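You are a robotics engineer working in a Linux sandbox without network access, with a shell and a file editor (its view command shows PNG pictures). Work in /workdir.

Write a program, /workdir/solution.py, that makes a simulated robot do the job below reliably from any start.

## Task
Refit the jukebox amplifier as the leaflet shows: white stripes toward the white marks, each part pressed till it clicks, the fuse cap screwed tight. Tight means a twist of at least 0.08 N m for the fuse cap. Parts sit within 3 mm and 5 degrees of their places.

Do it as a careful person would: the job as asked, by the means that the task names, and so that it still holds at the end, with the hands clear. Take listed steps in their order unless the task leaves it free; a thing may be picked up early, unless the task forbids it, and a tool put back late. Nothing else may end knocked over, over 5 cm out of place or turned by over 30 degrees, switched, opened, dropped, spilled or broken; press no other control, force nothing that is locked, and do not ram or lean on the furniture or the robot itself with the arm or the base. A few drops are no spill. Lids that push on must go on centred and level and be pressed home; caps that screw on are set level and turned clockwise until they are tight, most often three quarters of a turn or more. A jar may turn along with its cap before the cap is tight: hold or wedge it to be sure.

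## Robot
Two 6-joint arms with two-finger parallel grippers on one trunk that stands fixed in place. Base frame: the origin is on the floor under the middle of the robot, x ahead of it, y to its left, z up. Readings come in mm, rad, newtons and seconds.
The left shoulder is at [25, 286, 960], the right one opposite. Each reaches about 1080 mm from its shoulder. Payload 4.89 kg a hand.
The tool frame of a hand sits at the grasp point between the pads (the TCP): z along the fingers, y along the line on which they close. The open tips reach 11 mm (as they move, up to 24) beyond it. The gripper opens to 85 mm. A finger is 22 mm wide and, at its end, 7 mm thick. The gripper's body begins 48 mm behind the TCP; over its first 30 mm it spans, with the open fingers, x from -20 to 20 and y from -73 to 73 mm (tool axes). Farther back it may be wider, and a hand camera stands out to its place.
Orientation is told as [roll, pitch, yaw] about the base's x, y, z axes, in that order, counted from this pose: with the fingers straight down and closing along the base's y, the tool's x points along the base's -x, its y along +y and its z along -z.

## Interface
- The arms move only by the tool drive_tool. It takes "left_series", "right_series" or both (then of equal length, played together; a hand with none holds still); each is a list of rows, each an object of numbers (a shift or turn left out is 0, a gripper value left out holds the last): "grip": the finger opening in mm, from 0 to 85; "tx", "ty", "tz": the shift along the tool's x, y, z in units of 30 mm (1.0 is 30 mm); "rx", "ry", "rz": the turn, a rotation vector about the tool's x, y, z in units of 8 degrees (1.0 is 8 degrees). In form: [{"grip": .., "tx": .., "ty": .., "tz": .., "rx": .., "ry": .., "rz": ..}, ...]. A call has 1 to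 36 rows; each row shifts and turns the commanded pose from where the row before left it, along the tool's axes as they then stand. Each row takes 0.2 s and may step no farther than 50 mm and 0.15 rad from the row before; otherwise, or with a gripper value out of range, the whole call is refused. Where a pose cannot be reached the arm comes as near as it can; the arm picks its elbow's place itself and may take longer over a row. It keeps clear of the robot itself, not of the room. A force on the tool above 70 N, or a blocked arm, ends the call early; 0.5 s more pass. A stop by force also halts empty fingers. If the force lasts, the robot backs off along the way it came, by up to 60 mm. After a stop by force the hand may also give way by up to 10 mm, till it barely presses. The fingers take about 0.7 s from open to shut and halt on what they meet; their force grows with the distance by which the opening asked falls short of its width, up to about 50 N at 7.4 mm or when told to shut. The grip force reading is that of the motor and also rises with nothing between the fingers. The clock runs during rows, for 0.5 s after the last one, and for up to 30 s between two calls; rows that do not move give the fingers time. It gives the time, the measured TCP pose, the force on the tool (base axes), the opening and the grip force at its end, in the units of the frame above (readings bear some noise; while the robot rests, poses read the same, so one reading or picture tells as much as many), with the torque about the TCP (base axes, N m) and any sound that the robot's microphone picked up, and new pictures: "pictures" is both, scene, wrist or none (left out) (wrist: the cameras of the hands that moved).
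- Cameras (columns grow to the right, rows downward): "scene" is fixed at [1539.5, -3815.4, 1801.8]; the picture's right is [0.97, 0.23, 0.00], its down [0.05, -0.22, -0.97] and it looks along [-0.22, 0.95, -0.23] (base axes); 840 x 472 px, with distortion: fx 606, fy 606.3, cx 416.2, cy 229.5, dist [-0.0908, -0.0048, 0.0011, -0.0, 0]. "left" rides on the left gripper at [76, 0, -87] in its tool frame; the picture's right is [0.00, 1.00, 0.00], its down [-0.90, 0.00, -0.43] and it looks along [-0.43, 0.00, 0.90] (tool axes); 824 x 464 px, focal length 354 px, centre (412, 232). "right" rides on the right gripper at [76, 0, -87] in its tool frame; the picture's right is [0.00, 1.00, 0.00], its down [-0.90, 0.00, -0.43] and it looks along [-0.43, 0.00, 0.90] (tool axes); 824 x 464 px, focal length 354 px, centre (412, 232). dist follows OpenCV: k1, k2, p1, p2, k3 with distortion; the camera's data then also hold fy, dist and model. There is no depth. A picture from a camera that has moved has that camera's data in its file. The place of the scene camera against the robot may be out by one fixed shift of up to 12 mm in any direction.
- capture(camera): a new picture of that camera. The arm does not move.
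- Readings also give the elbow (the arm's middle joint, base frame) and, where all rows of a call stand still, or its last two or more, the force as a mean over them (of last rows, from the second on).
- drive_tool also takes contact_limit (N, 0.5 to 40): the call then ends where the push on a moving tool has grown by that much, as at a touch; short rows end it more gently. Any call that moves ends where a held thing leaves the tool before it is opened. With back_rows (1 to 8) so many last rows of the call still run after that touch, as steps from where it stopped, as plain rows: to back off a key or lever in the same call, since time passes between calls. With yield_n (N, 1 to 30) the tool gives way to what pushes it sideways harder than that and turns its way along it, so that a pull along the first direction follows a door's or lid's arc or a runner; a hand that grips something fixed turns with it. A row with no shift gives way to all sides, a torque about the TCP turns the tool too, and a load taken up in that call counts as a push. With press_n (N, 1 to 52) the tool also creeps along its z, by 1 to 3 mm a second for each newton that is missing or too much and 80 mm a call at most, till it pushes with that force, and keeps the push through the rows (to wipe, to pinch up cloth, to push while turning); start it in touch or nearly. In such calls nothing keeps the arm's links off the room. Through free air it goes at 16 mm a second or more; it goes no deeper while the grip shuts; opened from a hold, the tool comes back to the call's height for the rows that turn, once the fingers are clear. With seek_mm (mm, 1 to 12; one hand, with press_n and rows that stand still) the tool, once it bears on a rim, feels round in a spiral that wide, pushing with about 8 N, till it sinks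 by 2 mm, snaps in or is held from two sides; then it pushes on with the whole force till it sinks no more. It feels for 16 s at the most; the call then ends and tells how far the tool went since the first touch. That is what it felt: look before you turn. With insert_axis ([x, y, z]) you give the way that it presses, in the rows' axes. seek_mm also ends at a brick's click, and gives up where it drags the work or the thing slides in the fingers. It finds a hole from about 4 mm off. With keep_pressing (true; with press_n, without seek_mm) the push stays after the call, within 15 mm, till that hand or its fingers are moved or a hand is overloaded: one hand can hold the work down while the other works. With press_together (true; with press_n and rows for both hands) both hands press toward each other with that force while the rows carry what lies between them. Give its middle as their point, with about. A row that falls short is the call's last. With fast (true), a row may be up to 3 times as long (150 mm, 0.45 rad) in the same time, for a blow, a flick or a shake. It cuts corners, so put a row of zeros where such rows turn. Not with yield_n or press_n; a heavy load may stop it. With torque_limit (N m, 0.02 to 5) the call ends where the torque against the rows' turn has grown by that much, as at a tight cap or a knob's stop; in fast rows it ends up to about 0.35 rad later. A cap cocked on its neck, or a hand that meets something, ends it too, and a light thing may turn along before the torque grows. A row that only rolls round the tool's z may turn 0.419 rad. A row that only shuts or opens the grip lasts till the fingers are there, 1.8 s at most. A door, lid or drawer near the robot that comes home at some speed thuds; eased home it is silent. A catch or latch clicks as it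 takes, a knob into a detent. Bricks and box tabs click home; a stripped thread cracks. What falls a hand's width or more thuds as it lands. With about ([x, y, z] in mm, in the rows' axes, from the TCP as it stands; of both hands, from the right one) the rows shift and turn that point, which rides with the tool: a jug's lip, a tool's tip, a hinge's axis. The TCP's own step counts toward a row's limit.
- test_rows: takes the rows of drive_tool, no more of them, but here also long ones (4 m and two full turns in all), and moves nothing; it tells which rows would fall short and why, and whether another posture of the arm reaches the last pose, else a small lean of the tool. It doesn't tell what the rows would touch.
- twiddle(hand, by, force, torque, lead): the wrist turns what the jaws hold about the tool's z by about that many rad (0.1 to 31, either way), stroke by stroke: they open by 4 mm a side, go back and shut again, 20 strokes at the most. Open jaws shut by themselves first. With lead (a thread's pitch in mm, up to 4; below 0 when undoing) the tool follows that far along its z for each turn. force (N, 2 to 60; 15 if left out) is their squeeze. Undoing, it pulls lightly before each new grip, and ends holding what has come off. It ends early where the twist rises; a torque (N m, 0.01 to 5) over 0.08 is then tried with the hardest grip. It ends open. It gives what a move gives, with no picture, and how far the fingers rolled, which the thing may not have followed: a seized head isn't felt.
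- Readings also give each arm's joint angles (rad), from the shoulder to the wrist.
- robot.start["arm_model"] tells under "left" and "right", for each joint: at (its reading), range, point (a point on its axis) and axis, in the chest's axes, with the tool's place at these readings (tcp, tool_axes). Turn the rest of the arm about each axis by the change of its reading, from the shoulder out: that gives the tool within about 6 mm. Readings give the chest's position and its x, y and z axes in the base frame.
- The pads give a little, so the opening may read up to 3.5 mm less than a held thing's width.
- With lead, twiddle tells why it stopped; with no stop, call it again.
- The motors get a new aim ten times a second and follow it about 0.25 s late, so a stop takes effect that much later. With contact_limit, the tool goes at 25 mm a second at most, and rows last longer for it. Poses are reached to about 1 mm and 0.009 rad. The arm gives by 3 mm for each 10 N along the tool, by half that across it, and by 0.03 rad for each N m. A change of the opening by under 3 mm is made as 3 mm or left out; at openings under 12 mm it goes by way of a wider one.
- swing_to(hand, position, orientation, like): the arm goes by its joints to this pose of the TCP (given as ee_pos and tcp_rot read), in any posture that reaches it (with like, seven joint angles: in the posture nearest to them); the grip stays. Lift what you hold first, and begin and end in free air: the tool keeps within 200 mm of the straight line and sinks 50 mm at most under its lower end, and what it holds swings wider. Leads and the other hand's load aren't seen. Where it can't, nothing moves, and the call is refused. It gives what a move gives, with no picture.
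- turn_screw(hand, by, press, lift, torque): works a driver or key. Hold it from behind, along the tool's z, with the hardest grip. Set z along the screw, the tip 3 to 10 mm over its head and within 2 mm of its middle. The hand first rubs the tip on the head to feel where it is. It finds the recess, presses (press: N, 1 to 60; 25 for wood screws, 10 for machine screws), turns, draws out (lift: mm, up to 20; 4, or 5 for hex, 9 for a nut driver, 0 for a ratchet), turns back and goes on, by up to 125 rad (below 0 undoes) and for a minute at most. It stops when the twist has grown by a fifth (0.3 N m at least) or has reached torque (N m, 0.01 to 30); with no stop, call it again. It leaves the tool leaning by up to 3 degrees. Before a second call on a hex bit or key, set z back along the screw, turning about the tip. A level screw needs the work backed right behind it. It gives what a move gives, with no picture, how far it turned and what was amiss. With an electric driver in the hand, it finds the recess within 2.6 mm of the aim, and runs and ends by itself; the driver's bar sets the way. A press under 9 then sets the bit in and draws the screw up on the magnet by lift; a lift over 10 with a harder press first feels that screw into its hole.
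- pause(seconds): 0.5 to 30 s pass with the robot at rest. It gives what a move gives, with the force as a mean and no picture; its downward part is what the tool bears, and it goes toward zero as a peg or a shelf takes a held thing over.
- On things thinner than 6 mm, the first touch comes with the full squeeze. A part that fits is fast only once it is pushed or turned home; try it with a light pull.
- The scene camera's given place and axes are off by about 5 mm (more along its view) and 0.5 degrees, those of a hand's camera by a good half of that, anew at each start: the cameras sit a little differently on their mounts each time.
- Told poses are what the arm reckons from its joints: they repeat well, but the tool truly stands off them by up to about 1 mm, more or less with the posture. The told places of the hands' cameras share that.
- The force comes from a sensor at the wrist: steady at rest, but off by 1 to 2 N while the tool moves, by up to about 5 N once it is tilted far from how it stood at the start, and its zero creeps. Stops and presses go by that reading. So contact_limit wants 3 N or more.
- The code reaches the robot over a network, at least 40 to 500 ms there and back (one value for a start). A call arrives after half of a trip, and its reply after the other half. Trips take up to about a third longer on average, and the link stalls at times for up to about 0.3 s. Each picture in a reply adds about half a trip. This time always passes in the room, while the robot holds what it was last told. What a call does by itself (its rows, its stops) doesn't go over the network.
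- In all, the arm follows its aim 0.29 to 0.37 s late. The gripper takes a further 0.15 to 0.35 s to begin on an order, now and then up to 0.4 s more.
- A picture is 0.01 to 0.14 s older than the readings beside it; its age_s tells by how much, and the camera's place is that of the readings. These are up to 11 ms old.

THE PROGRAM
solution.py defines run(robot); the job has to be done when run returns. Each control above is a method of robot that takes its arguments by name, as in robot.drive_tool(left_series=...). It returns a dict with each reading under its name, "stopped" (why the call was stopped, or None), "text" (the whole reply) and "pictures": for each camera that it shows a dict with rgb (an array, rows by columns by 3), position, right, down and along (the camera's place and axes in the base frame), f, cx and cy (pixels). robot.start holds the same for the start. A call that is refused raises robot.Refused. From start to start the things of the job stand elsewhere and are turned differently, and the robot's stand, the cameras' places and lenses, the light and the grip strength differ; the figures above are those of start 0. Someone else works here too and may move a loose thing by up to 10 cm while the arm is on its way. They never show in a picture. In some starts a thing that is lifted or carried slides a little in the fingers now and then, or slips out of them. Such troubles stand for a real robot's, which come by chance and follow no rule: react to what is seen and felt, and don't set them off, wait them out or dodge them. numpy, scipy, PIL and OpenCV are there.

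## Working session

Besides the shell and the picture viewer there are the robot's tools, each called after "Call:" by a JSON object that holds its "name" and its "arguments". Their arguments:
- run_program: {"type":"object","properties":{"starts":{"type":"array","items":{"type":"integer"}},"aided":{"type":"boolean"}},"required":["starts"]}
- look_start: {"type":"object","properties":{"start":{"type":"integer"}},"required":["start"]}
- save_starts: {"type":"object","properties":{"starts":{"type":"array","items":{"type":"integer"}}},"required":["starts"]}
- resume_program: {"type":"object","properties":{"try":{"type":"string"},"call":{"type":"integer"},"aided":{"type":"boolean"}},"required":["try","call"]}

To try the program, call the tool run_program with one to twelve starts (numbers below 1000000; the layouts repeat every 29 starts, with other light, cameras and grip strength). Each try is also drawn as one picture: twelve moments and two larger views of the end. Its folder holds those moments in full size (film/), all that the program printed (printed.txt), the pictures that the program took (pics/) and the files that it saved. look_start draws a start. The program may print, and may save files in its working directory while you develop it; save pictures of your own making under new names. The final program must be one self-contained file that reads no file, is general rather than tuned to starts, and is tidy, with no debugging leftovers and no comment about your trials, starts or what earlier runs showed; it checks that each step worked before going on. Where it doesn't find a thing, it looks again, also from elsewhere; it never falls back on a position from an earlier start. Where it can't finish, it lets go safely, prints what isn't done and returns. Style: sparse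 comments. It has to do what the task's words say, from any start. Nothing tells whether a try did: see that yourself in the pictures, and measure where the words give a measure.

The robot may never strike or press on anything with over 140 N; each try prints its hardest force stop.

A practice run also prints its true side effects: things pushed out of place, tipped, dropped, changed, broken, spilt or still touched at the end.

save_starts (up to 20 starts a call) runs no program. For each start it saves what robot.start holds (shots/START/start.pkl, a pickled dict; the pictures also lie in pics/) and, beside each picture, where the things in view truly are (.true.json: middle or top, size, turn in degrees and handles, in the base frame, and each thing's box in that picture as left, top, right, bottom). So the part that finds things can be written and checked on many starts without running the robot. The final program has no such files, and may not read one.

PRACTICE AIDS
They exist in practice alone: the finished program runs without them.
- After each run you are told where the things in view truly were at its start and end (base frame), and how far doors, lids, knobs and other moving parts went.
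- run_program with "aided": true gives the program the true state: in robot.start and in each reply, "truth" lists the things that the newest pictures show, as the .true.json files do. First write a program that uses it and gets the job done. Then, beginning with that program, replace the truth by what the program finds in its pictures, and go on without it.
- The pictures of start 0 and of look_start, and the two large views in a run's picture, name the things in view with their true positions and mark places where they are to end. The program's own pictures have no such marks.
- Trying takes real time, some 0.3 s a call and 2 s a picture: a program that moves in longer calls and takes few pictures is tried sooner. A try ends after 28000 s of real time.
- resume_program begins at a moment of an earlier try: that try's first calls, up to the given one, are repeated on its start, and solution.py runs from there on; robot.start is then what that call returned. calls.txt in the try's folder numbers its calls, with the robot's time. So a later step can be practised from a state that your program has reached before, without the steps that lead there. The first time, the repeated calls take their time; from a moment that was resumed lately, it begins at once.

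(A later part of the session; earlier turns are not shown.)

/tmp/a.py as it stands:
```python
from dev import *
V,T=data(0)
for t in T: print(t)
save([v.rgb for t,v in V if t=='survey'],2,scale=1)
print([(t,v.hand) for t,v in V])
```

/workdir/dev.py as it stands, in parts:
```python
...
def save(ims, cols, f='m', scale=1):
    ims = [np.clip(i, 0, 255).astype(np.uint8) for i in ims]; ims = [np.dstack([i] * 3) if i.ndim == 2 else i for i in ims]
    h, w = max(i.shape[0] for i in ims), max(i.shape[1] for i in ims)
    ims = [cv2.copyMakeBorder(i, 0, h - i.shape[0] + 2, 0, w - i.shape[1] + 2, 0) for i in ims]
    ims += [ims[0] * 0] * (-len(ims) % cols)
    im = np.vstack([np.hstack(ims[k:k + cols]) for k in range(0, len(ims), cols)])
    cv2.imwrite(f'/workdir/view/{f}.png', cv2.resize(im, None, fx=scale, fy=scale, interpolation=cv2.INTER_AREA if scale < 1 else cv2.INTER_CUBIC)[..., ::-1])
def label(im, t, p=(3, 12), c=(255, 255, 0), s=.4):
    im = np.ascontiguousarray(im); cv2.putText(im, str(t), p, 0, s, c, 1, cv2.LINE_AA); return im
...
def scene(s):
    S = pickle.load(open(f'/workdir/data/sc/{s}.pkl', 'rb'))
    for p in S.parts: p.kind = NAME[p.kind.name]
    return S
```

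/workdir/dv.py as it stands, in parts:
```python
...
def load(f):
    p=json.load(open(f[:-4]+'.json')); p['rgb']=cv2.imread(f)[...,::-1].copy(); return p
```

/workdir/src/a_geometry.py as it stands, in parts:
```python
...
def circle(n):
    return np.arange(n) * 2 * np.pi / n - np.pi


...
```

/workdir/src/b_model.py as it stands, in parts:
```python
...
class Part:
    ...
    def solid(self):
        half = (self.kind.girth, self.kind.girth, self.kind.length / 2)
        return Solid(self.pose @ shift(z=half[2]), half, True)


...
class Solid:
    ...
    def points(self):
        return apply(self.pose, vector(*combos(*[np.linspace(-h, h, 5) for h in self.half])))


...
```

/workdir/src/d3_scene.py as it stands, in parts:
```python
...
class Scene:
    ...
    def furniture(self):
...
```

```bash
cd /workdir && cat src/d2_outline.py src/d3_scene.py
```

```text
# ---------------------------------------------------------------- fitting a part's outline

def shows(kind, points, eye):
    """Which points of a part the part itself does not hide from the eye."""
    ray = points[:, None] + unit(eye - points)[:, None] * np.geomspace(1.5, 100, 14)[:, None]
    within = (ray[..., 2] > kind.pins + 0.1) & (ray[..., 2] < kind.length - 0.1)
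    return ~(within & (norm(ray[..., :2], axis=-1) < kind.radius(ray[..., 2]) - 0.25)).any(1)


def outline(kind, eye, sunk=0):
    """Points on the edges that a part shows to an eye, and their tangents, in the part's frame."""
    z = np.arange(kind.pins + 0.75, kind.length, 1.5)
    r, flare = kind.radius(z), (kind.radius(z + 0.2) - kind.radius(z - 0.2)) / 0.4
    cosine = (r + flare * (eye[2] - z)) / max(np.hypot(*eye[:2]), 1e-3)
    z, r, flare, cosine = (np.tile(a[np.abs(cosine) < 1], 2) for a in (z, r, flare, cosine))
    a = np.arctan2(eye[1], eye[0]) + np.arccos(cosine) * np.repeat([1, -1], len(z) // 2)
    points, tangents = [vector(r * np.cos(a), r * np.sin(a), z)], [vector(flare * np.cos(a), flare * np.sin(a), 1)]
    rims = [(z, kind.width(z - 0.01, z + 0.01) / 2) for z in {kind.pins, *(end for end, _ in kind.zones)}]
    for z, r in rims + list(kind.rings):
        a = circle(int(4 * r))
        points.append(vector(r * np.cos(a), r * np.sin(a), z))
        tangents.append(vector(-np.sin(a), np.cos(a), 0))
    points, tangents = np.vstack(points), np.vstack(tangents)
    inner = (norm(points[:, :2], axis=1) < kind.radius(points[:, 2]) - 1) & (points[:, 2] % kind.length > 0)
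    shown = (shows(kind, points, eye) | inner & (points[:, :2] @ eye[:2] > 0)) & (points[:, 2] >= sunk)
    return points[shown], tangents[shown]


def edges_across(view, pixels, normals, offsets):
    """From 0 to 1: how sharp an edge the picture has at each offset along each normal, and square to it."""
    spots = pixels[:, None] + normals[:, None] * offsets[:, None]
    gx, gy = (sample(g, spots) for g in view.slopes)
    nx, ny = normals.T[..., None, None]
    strength = np.maximum(norm(gx * nx + gy * ny, axis=-1) - 0.7 * norm(gx * ny - gy * nx, axis=-1), 0)
    crest = (strength / (ndimage.maximum_filter1d(strength, 7) + 1e-6)) ** 4
    return crest * strength ** 2 / (strength ** 2 + 0.04 ** 2) * sample(view.clear, spots)


def fit_outline(kind, views, place, spread, sunk=0):
    """The x, within about spread of 0, for which the part at place(x, view) best fits the edges, and the fit, 0 to 1."""
    spread = np.asarray(spread, float)
    x, score, offsets = 0 * spread, 0, np.arange(-30, 30.1, 0.5)
    random = np.random.default_rng(0)
    for width in (1.0, 0.3):
        profiles, levers = [], []
        for view in views:
            pose = place(x, view)
            points, tangents = outline(kind, apply(inv(pose), view.camera[:3, 3]), sunk)
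            pixels = view.project(apply(pose, points))
            normals = unit(view.project(apply(pose, points + 0.1 * tangents)) - pixels)[:, ::-1] * [1, -1]
            shown = sample(view.clear, pixels) > 0.99
            moved = [view.project(apply(place(x + step, view), points)) - pixels for step in np.diag(spread / 10)]
            profiles.append(edges_across(view, pixels[shown], normals[shown], offsets))
            levers.append(10 * (np.array(moved) * normals).sum(-1).T[shown])
        profiles, levers = np.vstack(profiles), np.vstack(levers)
        if len(levers) < 20:
            return x, 0
        rows, best, scatter = np.arange(len(levers)), 0 * x, width * np.eye(len(x))
        for _ in range(8):
            soft = ndimage.gaussian_filter1d(profiles, 0.7 + 0.5 * np.sqrt(((levers @ scatter) ** 2).sum(1).mean()))
            tries = np.vstack([best, best + random.normal(size=(300, len(x))) @ scatter.T])
            at = np.clip(np.rint(2 * tries @ levers.T).astype(int) + 60, 0, 120)
            gain = soft[rows, at].mean(1) / soft.max(1).mean() - 0.02 * ((tries + x / spread) ** 2).sum(1)
            elite = tries[np.argsort(-gain)[:25]]
            best, scatter = elite[:8].mean(0), np.linalg.cholesky(1.3 * np.cov(elite.T) + 1e-6 * np.eye(len(x)))
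        at = np.clip(np.rint(2 * levers @ best).astype(int) + 60, 0, 120)
        x, score = x + best * spread, ndimage.maximum_filter1d(profiles, 3)[rows, at].mean()
    return x, score


def fit_part(kind, views, pose, spread, sunk=0):
    """Refits a pose; spread is how far off it may be across and along the part, in tilt, and in height."""
    middle = shift(z=kind.length / 2)
    centre, (aside, tilt, height) = pose @ middle, spread

    def place(x, _=None):
        return shift(*x[:3]) @ centre @ turn(x[3], x[4], 0) @ inv(middle)

    x, score = fit_outline(kind, views, place, [aside, aside, height, tilt, tilt], sunk)
    return place(x), score


def likeness(tone, material):
    middle, spread = np.float32(MATERIALS[material])
    off = np.square((tone - middle) / spread) @ np.float32([1, 1, 1])
    return np.exp(-off * off / 4)


def colour_match(part, views):
    """From 0 to 1: how well the pictures show the part's materials where they belong."""
    kind = part.kind
    side = np.arange(kind.pins + 1, kind.length, 2)
    lid = np.arange(4, kind.girth - 2, 1.5) if kind.flat else side[:0]
    z, r, up = np.r_[side, 0 * lid + kind.length], np.r_[kind.radius(side), lid], np.r_[0 * side, 0 * lid + 1]
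    k, angle = combos(np.arange(len(z)), circle(16))
    z, out, up = z[k], vector(np.cos(angle), np.sin(angle), 0), up[k, None]
    points, normals = r[k, None] * out + z[:, None] * UP, (1 - up) * out + up * UP
    zone = kind.zone(z)
    sums, weights = 0, 0
    for view in views:
        eye, pixels = apply(inv(part.pose), view.camera[:3, 3]), view.project(apply(part.pose, points))
        facing = (normals * unit(eye - points)).sum(1)
        weight = np.maximum(facing, 0) ** 2 * shows(kind, points, eye) * sample(view.clear, pixels)
        tone = sample(view.against_table, pixels)
        like = np.choose(zone, [likeness(tone, material) for _, material in kind.zones])
        sums, weights = sums + np.bincount(zone, weight * like), weights + np.bincount(zone, weight)
    seen = weights > 0.15 * weights.max()
    return np.exp(np.mean(np.log((sums[seen] + 0.5) / (weights[seen] + 1)))) if seen.any() else 0.5


# ---------------------------------------------------------------- the scene

CLUTTER_TOP = 26
LIKELY = 0.3    # the rating from which a part counts as seen


def rectangle(x, y, half_x, half_y):
    outside = np.maximum(np.abs(x) - half_x, np.abs(y) - half_y)
    return (outside < 0) * (outside > -40) - 1.0 * ((outside > 0) & (outside < 25))


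def footprint(kind, upright):
    """The pattern, in the layers of Scene.layers, of a part that rests at the origin with its top toward x."""
    def pattern(x, y):
        z, step = x + kind.length / 2, np.hypot(x[0, 1] - x[0, 0], y[0, 1] - y[0, 0])
        depth = np.minimum(kind.radius(z) - np.abs(y), kind.length / 2 - np.abs(x))
        if upright:
            depth = kind.girth - np.hypot(x, y)
        gx, gy = slope(np.clip(np.float32(depth / step), -0.7, 0.7))
        edges = np.array([gx * gx - gy * gy, 2 * gx * gy]) * (z > kind.pins - 8 * upright - 2)
        zones = np.array([(depth > 0) & (kind.zone(z) == k) for k in range(len(kind.zones))])
        zones = zones / zones.sum((1, 2), keepdims=True) ** 0.5
        ring = (depth < -3) & (depth > -9)
        return [0.25 * ring / ring.sum(), *(1.5 * edges / np.hypot(*edges).sum()), *(zones / zones.sum())]
    return pattern


def lying(kind, place):
    """The pose of a part that lies with its middle over place, its top toward that frame's x."""
    return place @ shift(z=kind.girth) @ turn(y=np.pi / 2) @ shift(z=-kind.length / 2)


def overlap(a, b):
    return gap_to_balls(a.balls(), b.balls()) < -0.6 * min(a.kind.girth, b.kind.girth)


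class Scene:
    """What is known of the table and the things on it."""

    def __init__(self):
        self.table, self.chassis, self.block = USUAL_TABLE, None, None
        self.grid = self.bare = self.top = self.clutter = None
        self.leaflets, self.parts, self.fitted, self.mistaken = [], [], [], []

    def bench(self):
        """The chassis frame, turned so that its y points away from the robot."""
        return self.chassis @ turn(z=np.pi * (self.chassis[:2, 1] @ self.chassis[:2, 3] < 0))

    def wanted(self, kind):
        return sum(seat.kind is kind for seat in JOB if seat not in self.fitted)

    # What stands in the way

    def furniture(self):
        if self.grid is None:
            return [Solid(shift(900, 0, self.table), (650, 1500, 268))]
        solids = chassis_solids(self.chassis) + [s for pose in self.leaflets for s in leaflet_solids(pose)]
        solids += [Part(seat.kind, self.chassis @ seat.pose()).solid() for seat in self.fitted]
        if self.block is not None:
            solids.append(Solid(self.block @ shift(z=BLOCK_TOP / 2), (93, 85.5, BLOCK_TOP / 2)))
        return solids

    def fixed_gaps(self, balls):
        return np.minimum(gap_to_solids(balls, self.furniture()), (balls[..., 2] - balls[..., 3]).min(-1) - self.table)

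    def loose_gaps(self, balls, ignore=()):
        gaps = gap_to_solids(balls, [part.solid() for part in self.parts if part not in ignore])
        if self.clutter is None:
            return gaps
        aside = sample(self.clutter, self.grid.cells(balls[..., :3]))
        above = balls[..., 2] - self.table - CLUTTER_TOP
        away = np.where((aside > 0) & (above > 0), np.hypot(aside, above), np.maximum(aside, above))
        return np.minimum(gaps, (away - balls[..., 3]).min(-1))

    def in_sight(self, eyes, point):
        """Whether no furniture stands between each eye and the point."""
        steps = np.arange(18, 300, 8)
        ray = point + unit(eyes - point)[..., None, :] * steps[:, None]
        beyond = steps > norm(eyes - point, axis=-1)[..., None]
        return gap_to_solids(np.concatenate([ray, -1000.0 * beyond[..., None]], -1), self.furniture(), 3) > 2

    # The map

    def covered(self, solids, margin):
        mask = np.zeros(self.grid.x.shape, np.uint8)
        for solid in solids:
            cv2.fillConvexPoly(mask, cv2.convexHull(np.int32(self.grid.cells(solid.points()) + 0.5)), 1)
        return cv2.dilate(mask, disc(margin / self.grid.step)) > 0

    def distance_from(self, mask):
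        return np.float32(ndimage.distance_transform_edt(~mask) * self.grid.step)

    def map_clutter(self):
        """Notes how far each cell lies from things on the table that are neither parts nor furniture."""
        known = self.covered(self.furniture(), 10) | self.covered([part.solid() for part in self.parts], 4)
        things = cv2.morphologyEx(np.uint8(self.top & ~self.bare & ~known), cv2.MORPH_OPEN, disc(3)) > 0
        self.clutter = self.distance_from(things) - self.distance_from(~things) + 1

    def bare_pixels(self, view):
        """The plain patches of a picture that lie on what is known to be bare table."""
        cells = np.float32(view.project(self.grid.points()[::2, ::2]))
        patch = cv2.remap(np.float32(view.plain), cells, None, cv2.INTER_NEAREST).astype(int).ravel()
        count = view.plain.max() + 1
        good = np.bincount(patch, self.bare[::2, ::2].ravel(), count) > 0.3 * np.bincount(patch, None, count) + 20
        return good[view.plain] & (view.plain > 0)

    def lay_out(self, views):
        """Maps the bare table, the leaflets and the block."""
        grid = self.grid = Grid(self.bench() @ shift(100, -20), 640, 400, 2)
        agreed = np.uint8(grid.vote(views, 0, lambda view: view.plain > 0) > 0.9)
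        _, patches, sizes, _ = cv2.connectedComponentsWithStats(cv2.morphologyEx(agreed, cv2.MORPH_OPEN, disc(3)))
        self.bare = (patches > 0) & (sizes[patches, 4] * grid.step ** 2 > 20000)
        if not self.bare.any():
            raise Failed('the table does not show')
        top = cv2.fillConvexPoly(0 * agreed, cv2.convexHull(cv2.findNonZero(np.uint8(self.bare))), 1)
        shown = grid.vote(views, 0, lambda view: 1) > 0.5
        self.top, self.bare = top > 0, shown & (grid.vote(views, 0, self.bare_pixels) > -0.9)

        behind = apply(inv(self.bench()), grid.points())[..., 1] > 170
        yaws = np.arange(-12, 13, 1.5) * DEG
        match, yaw = grid.search(shown - 2.0 * self.bare, lambda x, y: rectangle(x, y, 212, 98), 260, yaws)
        self.leaflets = []
        for _ in range(2):
            self.leaflets.append(grid.peak(np.where(behind, match, -np.inf), yaw)[0])
            behind &= norm(grid.points() - self.leaflets[-1][:3, 3], axis=-1) > 420
        self.find_block(views)
        self.map_clutter()

    def find_block(self, views):
        def wooden(view):
            light, red, blue = cv2.split(view.tone)
            return (red - blue > 0.15) & (red > 0) & (red < 0.5) & (light > 4.2)

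        def top(x, y):
            pattern = rectangle(x, y, 92.5, 85)
            for hole_x, hole_y, radius, _ in itertools.chain(*BLOCK_HOLES.values()):
                pattern[np.hypot(x - hole_x, y - hole_y) < radius] = -3
            return pattern / np.abs(pattern).sum()

        pose, _ = self.grid.peak(*self.grid.search(self.grid.vote(views, BLOCK_TOP, wooden), top, 160, circle(60)))
        close, yaws = Grid(pose, 180, 180, 1), np.arange(-5, 5.1, 0.5) * DEG
        pose, match = close.peak(*close.search(close.vote(views, BLOCK_TOP, wooden), top, 130, yaws))
        self.block = pose if match > 0.45 else None

    def refresh(self, views, point):
        """Brings the map round a point up to date."""
        points = self.grid.points()
        near, shown, bare = norm(points - point, axis=-1) < 130, True, False
        for view in views:
            view.set_bare(self.bare_pixels(view))
            shown &= view.read(view.unhidden(self.furniture(), self.table), points) > 0.99
            bare |= view.read(view.bare, points) > 0.5
        self.bare = np.where(near, bare | self.bare & ~shown, self.bare)

    def remove(self, part):
        self.parts.remove(part)
        self.bare |= self.covered([part.solid()], 4)

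    # The parts

    def layers(self, views, height):
        """Maps at a height over the table: of bare table and of edges by their direction, and of each material."""
        grid, points = self.grid, self.grid.points(height)
        fine = Grid(grid.pose, grid.x.max(), grid.y.max(), grid.step / 2).points(height)
        bare, sums, total = 0, 0, 1e-3
        for view in views:
            pixels, ray = view.project(points), view.camera[:3, 3] - points
            weight = np.float32(ray[..., 2] ** 2 * 300 / (ray * ray).sum(-1) ** 1.5) ** 4
            weight *= sample(view.unhidden(self.furniture(), self.table + height), pixels)
            gx, gy = slope(view.read(view.tone[..., 0], fine))
            edges = [cv2.pyrDown(e / (gx * gx + gy * gy + 0.04 ** 2)) for e in (gx * gx - gy * gy, 2 * gx * gy)]
            tone = sample(view.against_table, pixels)
            sums = sums + weight * np.array(edges + [likeness(tone, name) for name in MATERIALS])
            bare, total = np.maximum(bare, sample(view.bare, pixels) * (weight > 1e-3)), total + weight
        return [bare, *(sums[:2] / total)], dict(zip(MATERIALS, sums[2:] / total * (1 - bare)))

    def propose(self, layers, kind, upright, level, where):
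        """Yields the parts that the pictures suggest, resting at a level on the cells that where marks."""
        shapes, colours = layers(level + 6 * round((kind.length if upright else kind.girth) / 6))
        match, yaw = self.grid.search(shapes + [colours[name] for _, name in kind.zones], footprint(kind, upright),
                                      max(kind.length / 2, kind.girth) + 14, [0] if upright else circle(36))
        match[~where] = 0
        for _ in range(self.wanted(kind) + 2):
            place, best = self.grid.peak(match, yaw)
            if best < 1:
                break
            match[norm(self.grid.points() - place[:3, 3], axis=-1) < 0.2 * kind.length + kind.girth] = 0
            place = shift(z=level) @ place
            yield Part(kind, place if upright else lying(kind, place))

    def rate(self, views, part):
        """Refits a resting part, either way round, in the nearest views that show it, and rates it from 0 to 1."""
        kind, points = part.kind, part.balls()[:, :3]
        views = [view for view in views
                 if view.read(view.clear, points).mean() > 0.8 and self.in_sight(view.camera[:3, 3], part.centre)]
        views = sorted(views, key=lambda view: norm(view.camera[:3, 3] - part.centre))[:3]
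        if not views:
            return 0
        starts = [part.pose] + [part.turned_over()] * (kind.plain and not part.upright)
        spread = (2.5, 0.02, 0.7) if part.upright else (3, 0.1, 1.5)
        part.pose, edges = max((fit_part(kind, views, pose, spread, part.sunk) for pose in starts), key=lambda f: f[1])
        return edges * (0.7 if part.sunk else colour_match(part, views) ** 0.5)

    def find_parts(self, views):
        """Takes stock of the parts that are not fitted yet."""
        for view in views:
            view.set_bare(self.bare_pixels(view))
        layers = cache(lambda height: self.layers(views, height))
        table = (self.distance_from(self.top) < 20) & ~self.bare & ~self.covered(self.furniture(), 4)
        self.parts = []

        def accept(guesses):
            rated = [(self.rate(views, part), part) for part in guesses]
            for rating, part in sorted(rated, key=lambda r: -r[0] * (r[1].kind.length * r[1].kind.girth) ** 0.25):
                if (rating > LIKELY and part.kind in missing()
                        and not any(overlap(part, other) for other in self.parts + self.mistaken)):
                    part.rating = rating
                    self.parts.append(part)

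        def missing():
            return [kind for kind in KINDS if sum(part.kind is kind for part in self.parts) < self.wanted(kind)]

        holes = [Part(kind, self.block @ shift(x, y, z), BLOCK_TOP - z) for kind in missing()
                 for x, y, _, z in BLOCK_HOLES.get(kind, ()) if self.block is not None]
        accept(holes + [part for kind in missing() if kind is not FUSE
                        for part in self.propose(layers, kind, kind.flat, 0, table)])
        self.map_clutter()
```

```bash
cd /workdir && cat src/e_motion.py src/x_collect.py dev.py py show.sh t/a.py t/b.py
```

```text
# ---------------------------------------------------------------- moving

MARGIN = 12
TRUNK = [Solid(shift(-40, 0, 750), (170, 250, 750)), Solid(shift(0, 0, 900), (150, 510, 120))]


class Arm:
    def __init__(self, name, start):
        self.name = name
        side = 1 if name == 'left' else -1
        self.chain = Chain(side, np.add(start['chest position'], start['arm_model'][name]['point'][0]))
        self.mount, self.cast = np.zeros(6), colour_cast(start['pictures'][name]['rgb'])
        self.load = None
        self.read(start)
        self.aim = self.measured

    def read(self, reply):
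        def value(key):
            return np.asarray(reply[f'{self.name}_{key}'], float)

        self.measured = frame(value('ee_pos'), Rotation.from_euler('xyz', value('tcp_rot')).as_matrix()) @ DOWN
        self.q = np.delete(value('joint angles'), 2)
        self.opening, self.force, self.torque = float(value('width')), value('force'), value('torque')

    def balls(self, q, opening=None):
        tool, links = self.chain.forward(q)
        own = hand_balls(min(self.opening, 85) if opening is None else opening)
        if self.load:
            own = np.vstack([own, placed(self.load.pose, self.load.kind.balls())])
        return np.concatenate([placed(tool, own), links], -2)


class Mover:
    """Plans and makes moves that keep clear of the scene."""

    def __init__(self, robot, scene):
        self.robot, self.scene = robot, scene
        self.arms = [Arm(name, robot.start) for name in ('left', 'right')]
        self.random = np.random.default_rng(0)

    def other(self, arm):
        return self.arms[arm is self.arms[0]]

    def gaps(self, arm, q, opening=None, alone=False, ignore=()):
        balls = arm.balls(q, opening)
        gaps = np.minimum(self.scene.gaps(balls, ignore), gap_to_solids(balls[..., :-2, :], TRUNK))
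        if not alone:
            other = self.other(arm)
            gaps = np.minimum(gaps, gap_to_balls(balls, other.balls(other.q)))
        return gaps

    def first_free(self, arm, poses, costs, margin=MARGIN, **options):
        """Yields the indices of the poses that are in reach and clear, the cheapest first."""
        q = arm.chain.joints(poses)
        order = [i for i in np.argsort(costs, kind='stable') if np.isfinite(q[i, 0] + costs[i])]
        for k in range(0, len(order), 40):
            batch = np.array(order[k:k + 40])
            yield from batch[self.gaps(arm, q[batch], **options) >= margin]

    def sweep(self, arm, a, b):
        """Joint angles from a to b, in steps that a row can take."""
        t = np.linspace(0, 1, 41)
        poses = arm.chain.forward(a + (b - a) * t[:, None])[0]
        steps = inv(poses[:-1]) @ poses[1:]
        length = np.r_[0, np.cumsum(np.maximum(norm(steps[:, :3, 3], axis=1) / 42, angle_of(steps) / 0.13) + 1e-6)]
        t = np.interp(np.linspace(0, length[-1], int(length[-1]) + 2), length, t)
        return a + (b - a) * t[1:, None]

    def route(self, arm, goal):
        """Joint waypoints to the goal."""
        start = arm.q
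        ends = self.gaps(arm, np.array([start, goal]))
        places = arm.chain.forward(np.array([start, goal]))[0]

        def clear(a, b):
            q = np.linspace(a, b, 3 * len(self.sweep(arm, a, b)) + 1)
            away = norm(arm.chain.forward(q)[0][:, None, :3, 3] - places[:, :3, 3], axis=-1)
            return (self.gaps(arm, q) >= np.minimum(MARGIN, (ends - 1 + 0.1 * away).min(1))).all()

        if clear(start, goal):
            return [goal]
        lifts = [shift(z=z) @ shift(*-back * unit((p[:3, 3] - arm.chain.base) * [1, 1, 0])) @ p
                 for p in places for z, back in ((60, 0), (130, 30), (220, 100), (300, 200))]
        nodes = [q for q in arm.chain.joints(np.array(lifts)) if np.isfinite(q[0])]
        for spread in (0.0, 0.3, 0.6):
            mix = self.random.random((14, 1))
            extra = start * mix + goal * (1 - mix) + spread * self.random.normal(size=(14, 6))
            extra[:, 1] -= self.random.uniform(0.1, 0.6, 14)
            nodes += list(np.clip(extra, JOINTS_LOW, JOINTS_HIGH))
            nodes = [q for q, gap in zip(nodes, self.gaps(arm, np.array(nodes))) if gap > MARGIN]
            path = shortest_path([start, goal] + nodes, clear)
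            if path:
                return path
        raise Failed(f'no clear way for the {arm.name} arm')

    def take(self, reply):
        for arm in self.arms:
            arm.read(reply)
        return reply

    def drive(self, arm, rows, **options):
        for k in range(0, len(rows), 36):
            reply = self.take(self.robot.drive_tool(**{arm.name + '_series': rows[k:k + 36]}, **options))
            if reply['stopped']:
                arm.aim = arm.measured
                break
        return reply

    def follow(self, arm, poses, **options):
        steps = inv(np.concatenate([arm.aim[None], poses[:-1]])) @ poses
        turns = Rotation.from_matrix(steps[:, :3, :3]).as_rotvec() / (8 * DEG)
        rows = [dict(zip(('tx', 'ty', 'tz', 'rx', 'ry', 'rz'), map(float, [*step[:3, 3] / 30, *rv])))
                for step, rv in zip(steps, turns)]
        arm.aim = poses[-1]
        return self.drive(arm, rows, **options)

    def straight(self, arm, pose, step=30, **options):
        return self.follow(arm, np.concatenate([between(arm.aim, pose, step), [pose]]), **options)

    def go(self, arm, pose):
        goal, q, poses = arm.chain.joints(pose), arm.q, []
        for point in self.route(arm, goal):
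            poses += list(arm.chain.forward(np.vstack([self.sweep(arm, q, point), point]))[0])
            q = point
        return self.follow(arm, np.array(poses))

    def grip(self, arm, opening):
        return self.drive(arm, [{'grip': float(np.clip(opening, 0, 85))}])

    def picture(self, arm):
        picture = self.robot.capture(camera=arm.name)['pictures'][arm.name]
        return self.view(arm, picture)

    def view(self, arm, picture):
        return View(picture, arm, np.vstack([a.balls(a.q) for a in self.arms]))


def shortest_path(nodes, clear):
    """The way from the first node to the second, testing only those legs that a shortest way uses."""
    nodes = np.array(nodes)
    cost = norm((nodes[:, None] - nodes) * [3, 3, 2, 1, 1, 0.5], axis=-1) + 0.5
    cost[0, 1] = cost[1, 0] = np.inf
    tested = set()
    while True:
        before = dijkstra(cost, indices=0, return_predecessors=True)[1]
        path = [1]
        while path[0] > 0:
            path.insert(0, before[path[0]])
        if path[0] < 0:
            return None
        for a, b in zip(path, path[1:]):
            if (a, b) not in tested and not clear(nodes[a], nodes[b]):
                cost[a, b] = cost[b, a] = np.inf
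                break
            tested.add((a, b))
        else:
            return list(nodes[path[1:]])


import pickle, time
class Scene0:
    def __init__(s): s.solids = [Solid(shift(800, 0, 365), (1000, 1500, 365))]
    def gaps(s, balls, ignore): return gap_to_solids(balls, s.solids)
def run(robot):
    sc = Scene0(); m = Mover(robot, sc); log = []
    ch = [t for t in robot.start['truth'] if 'chassis' in t['name']][0]
    C = shift(*ch['centre'][:2], 730) @ turn(z=ch['yaw'] * DEG); W = C if abs(ch['yaw']) < 110 else C @ turn(z=np.pi)
    sc.solids += chassis_solids(C) + [Solid(W @ shift(400, 300, 140), (800, 140, 140)), Solid(W @ shift(400, 250, 50), (800, 140, 50)), Solid(W @ shift(900, 0, 140), (450, 600, 140))]
    for a in m.arms: log.append(('start', m.view(a, robot.start['pictures'][a.name]), robot.start['truth']))
    def snap(a, tag):
        r = robot.capture(camera=a.name); log.append((tag, m.view(a, r['pictures'][a.name]), r['truth']))
    def park(a):
        s = a.chain.side; m.go(a, shift(420, s * 520, 1100) @ DOWN)
    def look(a, target, dist, roll0, tilt0=0, az0=0, rw=1):
        tilt, az, roll = combos(np.radians([0, 10, 20, 30, 40, 50]), circle(12), circle(24))
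        d = vector(np.sin(tilt) * np.cos(az), np.sin(tilt) * np.sin(az), -np.cos(tilt))
        P = aimed(target, d, dist, roll)
        want = vector(np.sin(tilt0) * np.cos(az0), np.sin(tilt0) * np.sin(az0), -np.cos(tilt0))
        cost = 3 * norm(d - want, axis=1) + rw * np.abs(wrap(roll - roll0))
        for i in m.first_free(a, P, cost, 25, alone=True): return cost[i], P[i]
        return 99, None
    yaw = np.arctan2(W[1, 1], W[0, 1]); plan = {'left': [], 'right': []}
    for u, v in [(-260, -170), (-260, 70), (-30, 70), (-30, -170), (200, -170), (200, 70), (430, 70), (430, -170)]:
        o = [(look(a, apply(W, [u, v, 0]), 400, yaw), a) for a in m.arms]
        (c, P), a = min(o, key=lambda x: x[0][0] + norm(x[0][1][:3, 3] - x[1].chain.base) / 3000 if x[0][1] is not None else 99)
        if P is not None: plan[a.name].append(P)
    for a in m.arms:
        park(m.other(a))
        for P in plan[a.name]:
            r = m.go(a, P); snap(a, 'survey')
            if r['stopped']: print(r['stopped'])
        for k, (dist, tilt, az, roll) in enumerate([(270, 0, 0, 0), (200, 20, 0, 90), (190, 25, 90, 180), (200, 20, 0, -90), (170, 25, -90, 0)]):
            c, P = look(a, apply(W, [-30, -20, 60]), dist, yaw + roll * DEG, tilt * DEG, yaw + az * DEG, 3)
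            if P is not None:
                r = m.go(a, P); snap(a, 'calib')
                if r['stopped']: print(r['stopped'])
    pickle.dump([(t, v.__dict__, tr) for t, v, tr in log], open('log.pkl', 'wb'))
import pickle, glob, json, time, sys, os
for _f in sorted(glob.glob('/workdir/src/[a-f]*_*.py')): exec(compile(open(_f).read(), _f, 'exec'))
np.set_printoptions(suppress=True, precision=2, linewidth=170)
def mkview(d):
    v = View.__new__(View); v.__dict__.update(d); return v
def data(s, cal=False):
    log = pickle.load(open(f'/workdir/data/{s}.pkl', 'rb')); T = {}
    for _, _, tr in log:
        for t in tr: T[(t['name'], tuple(t['centre']))] = t
    V = [(t, mkview(v)) for t, v, _ in log]; cast = {v.hand: colour_cast(v.rgb) for _, v in V[:2]}
    for _, v in V: v.cast = cast[v.hand]
    if cal:
        m, C = pickle.load(open('/workdir/data/cal.pkl', 'rb'))[s]
        for _, v in V: v.mount[:] = m[v.hand]
        return V, list(T.values()), C
    return V, list(T.values())
def save(ims, cols, f='m', scale=1):
    ims = [np.clip(i, 0, 255).astype(np.uint8) for i in ims]; ims = [np.dstack([i] * 3) if i.ndim == 2 else i for i in ims]
    h, w = max(i.shape[0] for i in ims), max(i.shape[1] for i in ims)
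    ims = [cv2.copyMakeBorder(i, 0, h - i.shape[0] + 2, 0, w - i.shape[1] + 2, 0) for i in ims]
    ims += [ims[0] * 0] * (-len(ims) % cols)
    im = np.vstack([np.hstack(ims[k:k + cols]) for k in range(0, len(ims), cols)])
    cv2.imwrite(f'/workdir/view/{f}.png', cv2.resize(im, None, fx=scale, fy=scale, interpolation=cv2.INTER_AREA if scale < 1 else cv2.INTER_CUBIC)[..., ::-1])
def label(im, t, p=(3, 12), c=(255, 255, 0), s=.4):
    im = np.ascontiguousarray(im); cv2.putText(im, str(t), p, 0, s, c, 1, cv2.LINE_AA); return im
def truth(T, name): return [t for t in T if name in t['name']]
def true_chassis(T):
    ch = truth(T, 'chassis')[0]; C = shift(*ch['centre'][:2], 730) @ turn(z=ch['yaw'] * DEG)
    return C, (C if abs(ch['yaw']) < 110 else C @ turn(z=np.pi))
NAME = {k.name: k for k in KINDS}; NAME['cartridge fuse'] = FUSE
def draw(v, kind, pose, half=60, zoom=2, col=(0, 255, 0)):
    c = v.project(apply(pose, [0, 0, kind.length / 2])); M = np.array([[zoom, 0, zoom * (half - c[0])], [0, zoom, zoom * (half - c[1])]])
    im = cv2.warpAffine(v.rgb, M, (int(2 * half * zoom),) * 2, flags=cv2.INTER_CUBIC)
    if col:
        for p in v.project(apply(pose, outline(kind, apply(inv(pose), v.camera[:3, 3]))[0])): cv2.circle(im, np.int32(M @ [*p, 1] + .5), 0, col, -1)
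    return im
def best_views(V, p, n=3):
    ok = [v for v in V if v.read(v.clear, p + np.array([[30, 0, 0], [-30, 0, 0], [0, 30, 0], [0, -30, 0], [0, 0, 0]])).min() > .99]
    return sorted(ok, key=lambda v: norm(v.camera[:3, 3] - p))[:n]
def scene(s):
    S = pickle.load(open(f'/workdir/data/sc/{s}.pkl', 'rb'))
    for p in S.parts: p.kind = NAME[p.kind.name]
    return S
#!/bin/bash
cd /workdir; rm -f view/m.png; PYTHONPATH=/workdir:$PYTHONPATH OMP_NUM_THREADS=1 OPENBLAS_NUM_THREADS=1 python "$@"
r=$(ls -d runs/* | tail -1); sed 's/right_//g; s/left_//g; s/the commanded pose is now the measured one//g; s/\.0\b//g' $r/printed.txt | cut -c1-${1:-520}
from dev import *
GT=pickle.load(open('data/gt.pkl','rb')); os.makedirs('data/sc',exist_ok=True)
for s in map(int,sys.argv[1:]):
    V,T,C=data(s,True); V=[v for t,v in V if t!='calib']; t0=time.time()
    S=Scene(); S.chassis=C; S.table=C[2,3]; S.lay_out(V); t1=time.time(); found=set(); S.find_parts(V); bad=[]; e=0
    for p in S.parts:
        g=[i for i,g in enumerate(GT[s]) if NAME[g[0]] is p.kind and norm(np.array(g[4]['centre'])-p.centre)<8]; found|=set(g)
        if not g: bad.append((p.kind.name,p.centre.round(),p.rating))
        else: e=max(e,norm(np.array(GT[s][g[0]][4]['centre'])-p.centre))
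    w=min(S.parts,key=lambda p:p.rating)
    print(s,'%.0f s, err %.1f, lowest %s %.2f'%(time.time()-t0,e,w.kind.name,w.rating),[(g[0],g[4]['tilt']) for i,g in enumerate(GT[s]) if i not in found],bad)
    pickle.dump(S,open(f'data/sc/{s}.pkl','wb'))
from dev import *
GT=pickle.load(open('data/gt.pkl','rb')); ims=[]
for s in (10,12,26,8,15,25,11):
  V,T,C=data(s,True); V=[v for t,v in V if t!='calib']; S=scene(s)
  for g in GT[s]:
    k=NAME[g[0]]; c=np.array(g[4]['centre']); p=min([p for p in S.parts if p.kind is k],key=lambda p:norm(p.centre-c))
    e=norm(p.centre-c)
    if e>4:
        print(s,k.name,(p.centre-c),p.pose[2,2])
        for v in best_views(V,c,2): ims.append(label(draw(v,k,p.pose if e<9 else g[2],55,2.2),'%d %.0f'%(s,e)))
  if s==25:
    p=min(S.parts,key=lambda p:norm(p.centre-[737,-460,741]))
    for v in best_views(V,p.centre,2): ims.append(label(draw(v,p.kind,p.pose,55,2.2),'false'))
save(ims,8)
```

```bash
cd /workdir && df -h . | tail -1; du -sh runs data; ls runs | tr '\n' ' '; ls runs/021_start28 runs/021_start28/pics | head -40 | tr '\n' ' '; head -8 runs/021_start28/calls.txt | cut -c1-200; ls -ld --time-style=full-iso runs/021* | awk '{print $7,$9}'; grep -i -m12 "seek\|first touch" runs/017*/printed.txt | cut -c1-700
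```

```text
/dev/vda        252G  3.2G   79G   4% /
733M	runs
797M	data
002_start1 004_start0 005_start0 006_start0 007_start0 008_start0 009_start0 010_start0 011_start0 012_start0 013_start0 014_start0 015_start0 016_start0 017_start0 018_start0 018_start11 019_start0 019_start1 019_start10 019_start11 019_start2 019_start3 019_start4 019_start5 019_start6 019_start7 019_start8 019_start9 020_start12 020_start13 020_start14 020_start15 020_start16 020_start17 020_start18 020_start19 020_start20 021_start21 021_start22 021_start23 021_start24 021_start25 021_start26 021_start27 021_start28 runs/021_start28: calls.txt film film.png pics printed.txt solution.py  runs/021_start28/pics: 000_left.json 000_left.png 000_right.json 000_right.png 000_scene.json 000_scene.png 004_left.json 004_left.png 006_left.json 006_left.png 008_left.json 008_left.png 011_left.json 011_left.png 014_left.json 014_left.png 016_left.json 016_left.png 019_left.json 019_left.png 023_left.json 023_left.png 027_right.json 027_right.png 030_right.json 030_right.png 032_right.json 032_right.png 034_right.json 034_right.png 037_right.json 1 2.7 s drive_tool
2 7.5 s drive_tool
3 7.7 s capture
4 10.0 s drive_tool
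5 10.2 s capture
6 12.5 s drive_tool
7 12.7 s capture
8 14.4 s drive_tool
17:33:14.543888820 runs/021_start21
17:33:14.547888820 runs/021_start22
17:33:14.551888820 runs/021_start23
17:33:14.555888820 runs/021_start24
17:33:14.559888821 runs/021_start25
17:33:14.559888821 runs/021_start26
17:33:14.563888821 runs/021_start27
17:33:14.567888821 runs/021_start28
press {'press_n': 40, 'seek_mm': 3} 183.6 left_ee_pos: [700.5, 42.0, 845.2] | left_tcp_rot: [0.005, 0.004, 0.784] | left_force: [-3.9, 1.4, 0.7] | left_mean force: [-0.66, 0.53, 5.98] | left_torque: [-0.07, -0.08, 0.01] | left_width: 26.8 | left_grasp_force: 49.8 | the left tool went since the first touch: [0.0, 1.2, -5.8] | heard: snap | stops so far: 1, the hardest at 70 N | stopped in row 5 (left hand): it sank and bears again, or is held from two sides; the commanded pose is now the measured one
press {'press_n': 40, 'seek_mm': 3} 248.5 left_ee_pos: [802.4, 127.3, 863.7] | left_tcp_rot: [0.014, -0.007, 2.333] | left_force: [-7.9, -2.1, 7.4] | left_mean force: [-2.15, -0.76, 7.18] | left_torque: [-0.17, 0.45, -0.07] | left_width: 33.6 | left_grasp_force: 46.9 | the left tool went since the first touch: [1.3, 0.7, -5.0] | stops so far: 1, the hardest at 70 N
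press {'press_n': 40, 'seek_mm': 3} 316.2 left_ee_pos: [679.2, 154.6, 872.1] | left_tcp_rot: [0.002, 0.005, 0.974] | left_force: [-3.2, -1.7, 9.1] | left_mean force: [-0.86, 2.35, 7.47] | left_torque: [-0.19, 0.14, 0.01] | left_width: 41.6 | left_grasp_force: 48.2 | the left tool went since the first touch: [0.6, 1.2, -0.1] | stops so far: 1, the hardest at 70 N
```

```bash
cd /workdir && cat > t/c.py <<'EOF'
from dev import *
GT=pickle.load(open('data/gt.pkl','rb')); import collections
c=collections.defaultdict(collections.Counter)
for s in range(29):
    for g in GT[s]: c[g[0]][round(g[4]['tilt']/5)*5]+=1
for k,v in c.items(): print(k,dict(v))
print(GT[0][0][4]); print(GT[0][-1][4])
ims=[]
for s in (0,2,5,11,16,8):
    S=scene(s); im=np.zeros((500,420,3),np.uint8)
    def px(p): p=np.asarray(p); return np.int32(np.stack([250-p[...,1]/4.5-40, 470-p[...,0]/3],-1)) if 0 else np.int32(np.stack([170-p[...,1]/4, 400-p[...,0]/4],-1))
    P=px(S.grid.points()); ok=(P>=0).all(-1)&(P<[420,500]).all(-1)
    for m,col in ((S.top,(70,70,70)),(S.bare,(130,130,130)),(S.clutter<0,(200,120,0))): q=P[ok&m]; im[q[:,1],q[:,0]]=col
    for so in S.furniture(): cv2.polylines(im,[cv2.convexHull(px(so.points()))],True,(0,255,0))
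    for p in S.parts: cv2.polylines(im,[cv2.convexHull(px(p.solid().points()))],True,(255,255,0))
    for y in (420,-420): cv2.circle(im,px([60,y]),5,(255,0,0),-1); cv2.circle(im,px([60,y]),int(922/4),(255,0,0),1)
    ims.append(label(im[40:420],s))
save(ims,3)
EOF
./py t/c.py
```

```text
cartridge fuse {0: 29}
small valve {90: 87}
valve shield {90: 87}
capacitor {90: 27, 0: 1, 95: 1}
tall valve {85: 25, 100: 2, 0: 1, 95: 1}
output valve {90: 57, 0: 1}
fuse cap {0: 29}
pilot bulb {90: 29}
lamp cover {90: 29}
volume knob {0: 29}
{'name': 'cartridge fuse', 'centre': [793.0, -194.0, 750.0], 'size': [6.0, 6.0, 32.0], 'yaw': -45.0, 'tilt': 0, 'foot_top_z': [734.0, 766.0]}
{'name': 'volume knob', 'centre': [590.0, -101.0, 740.0], 'size': [30.0, 30.0, 20.0], 'yaw': -2.0, 'tilt': 0, 'foot_top_z': [730.0, 750.0]}
```

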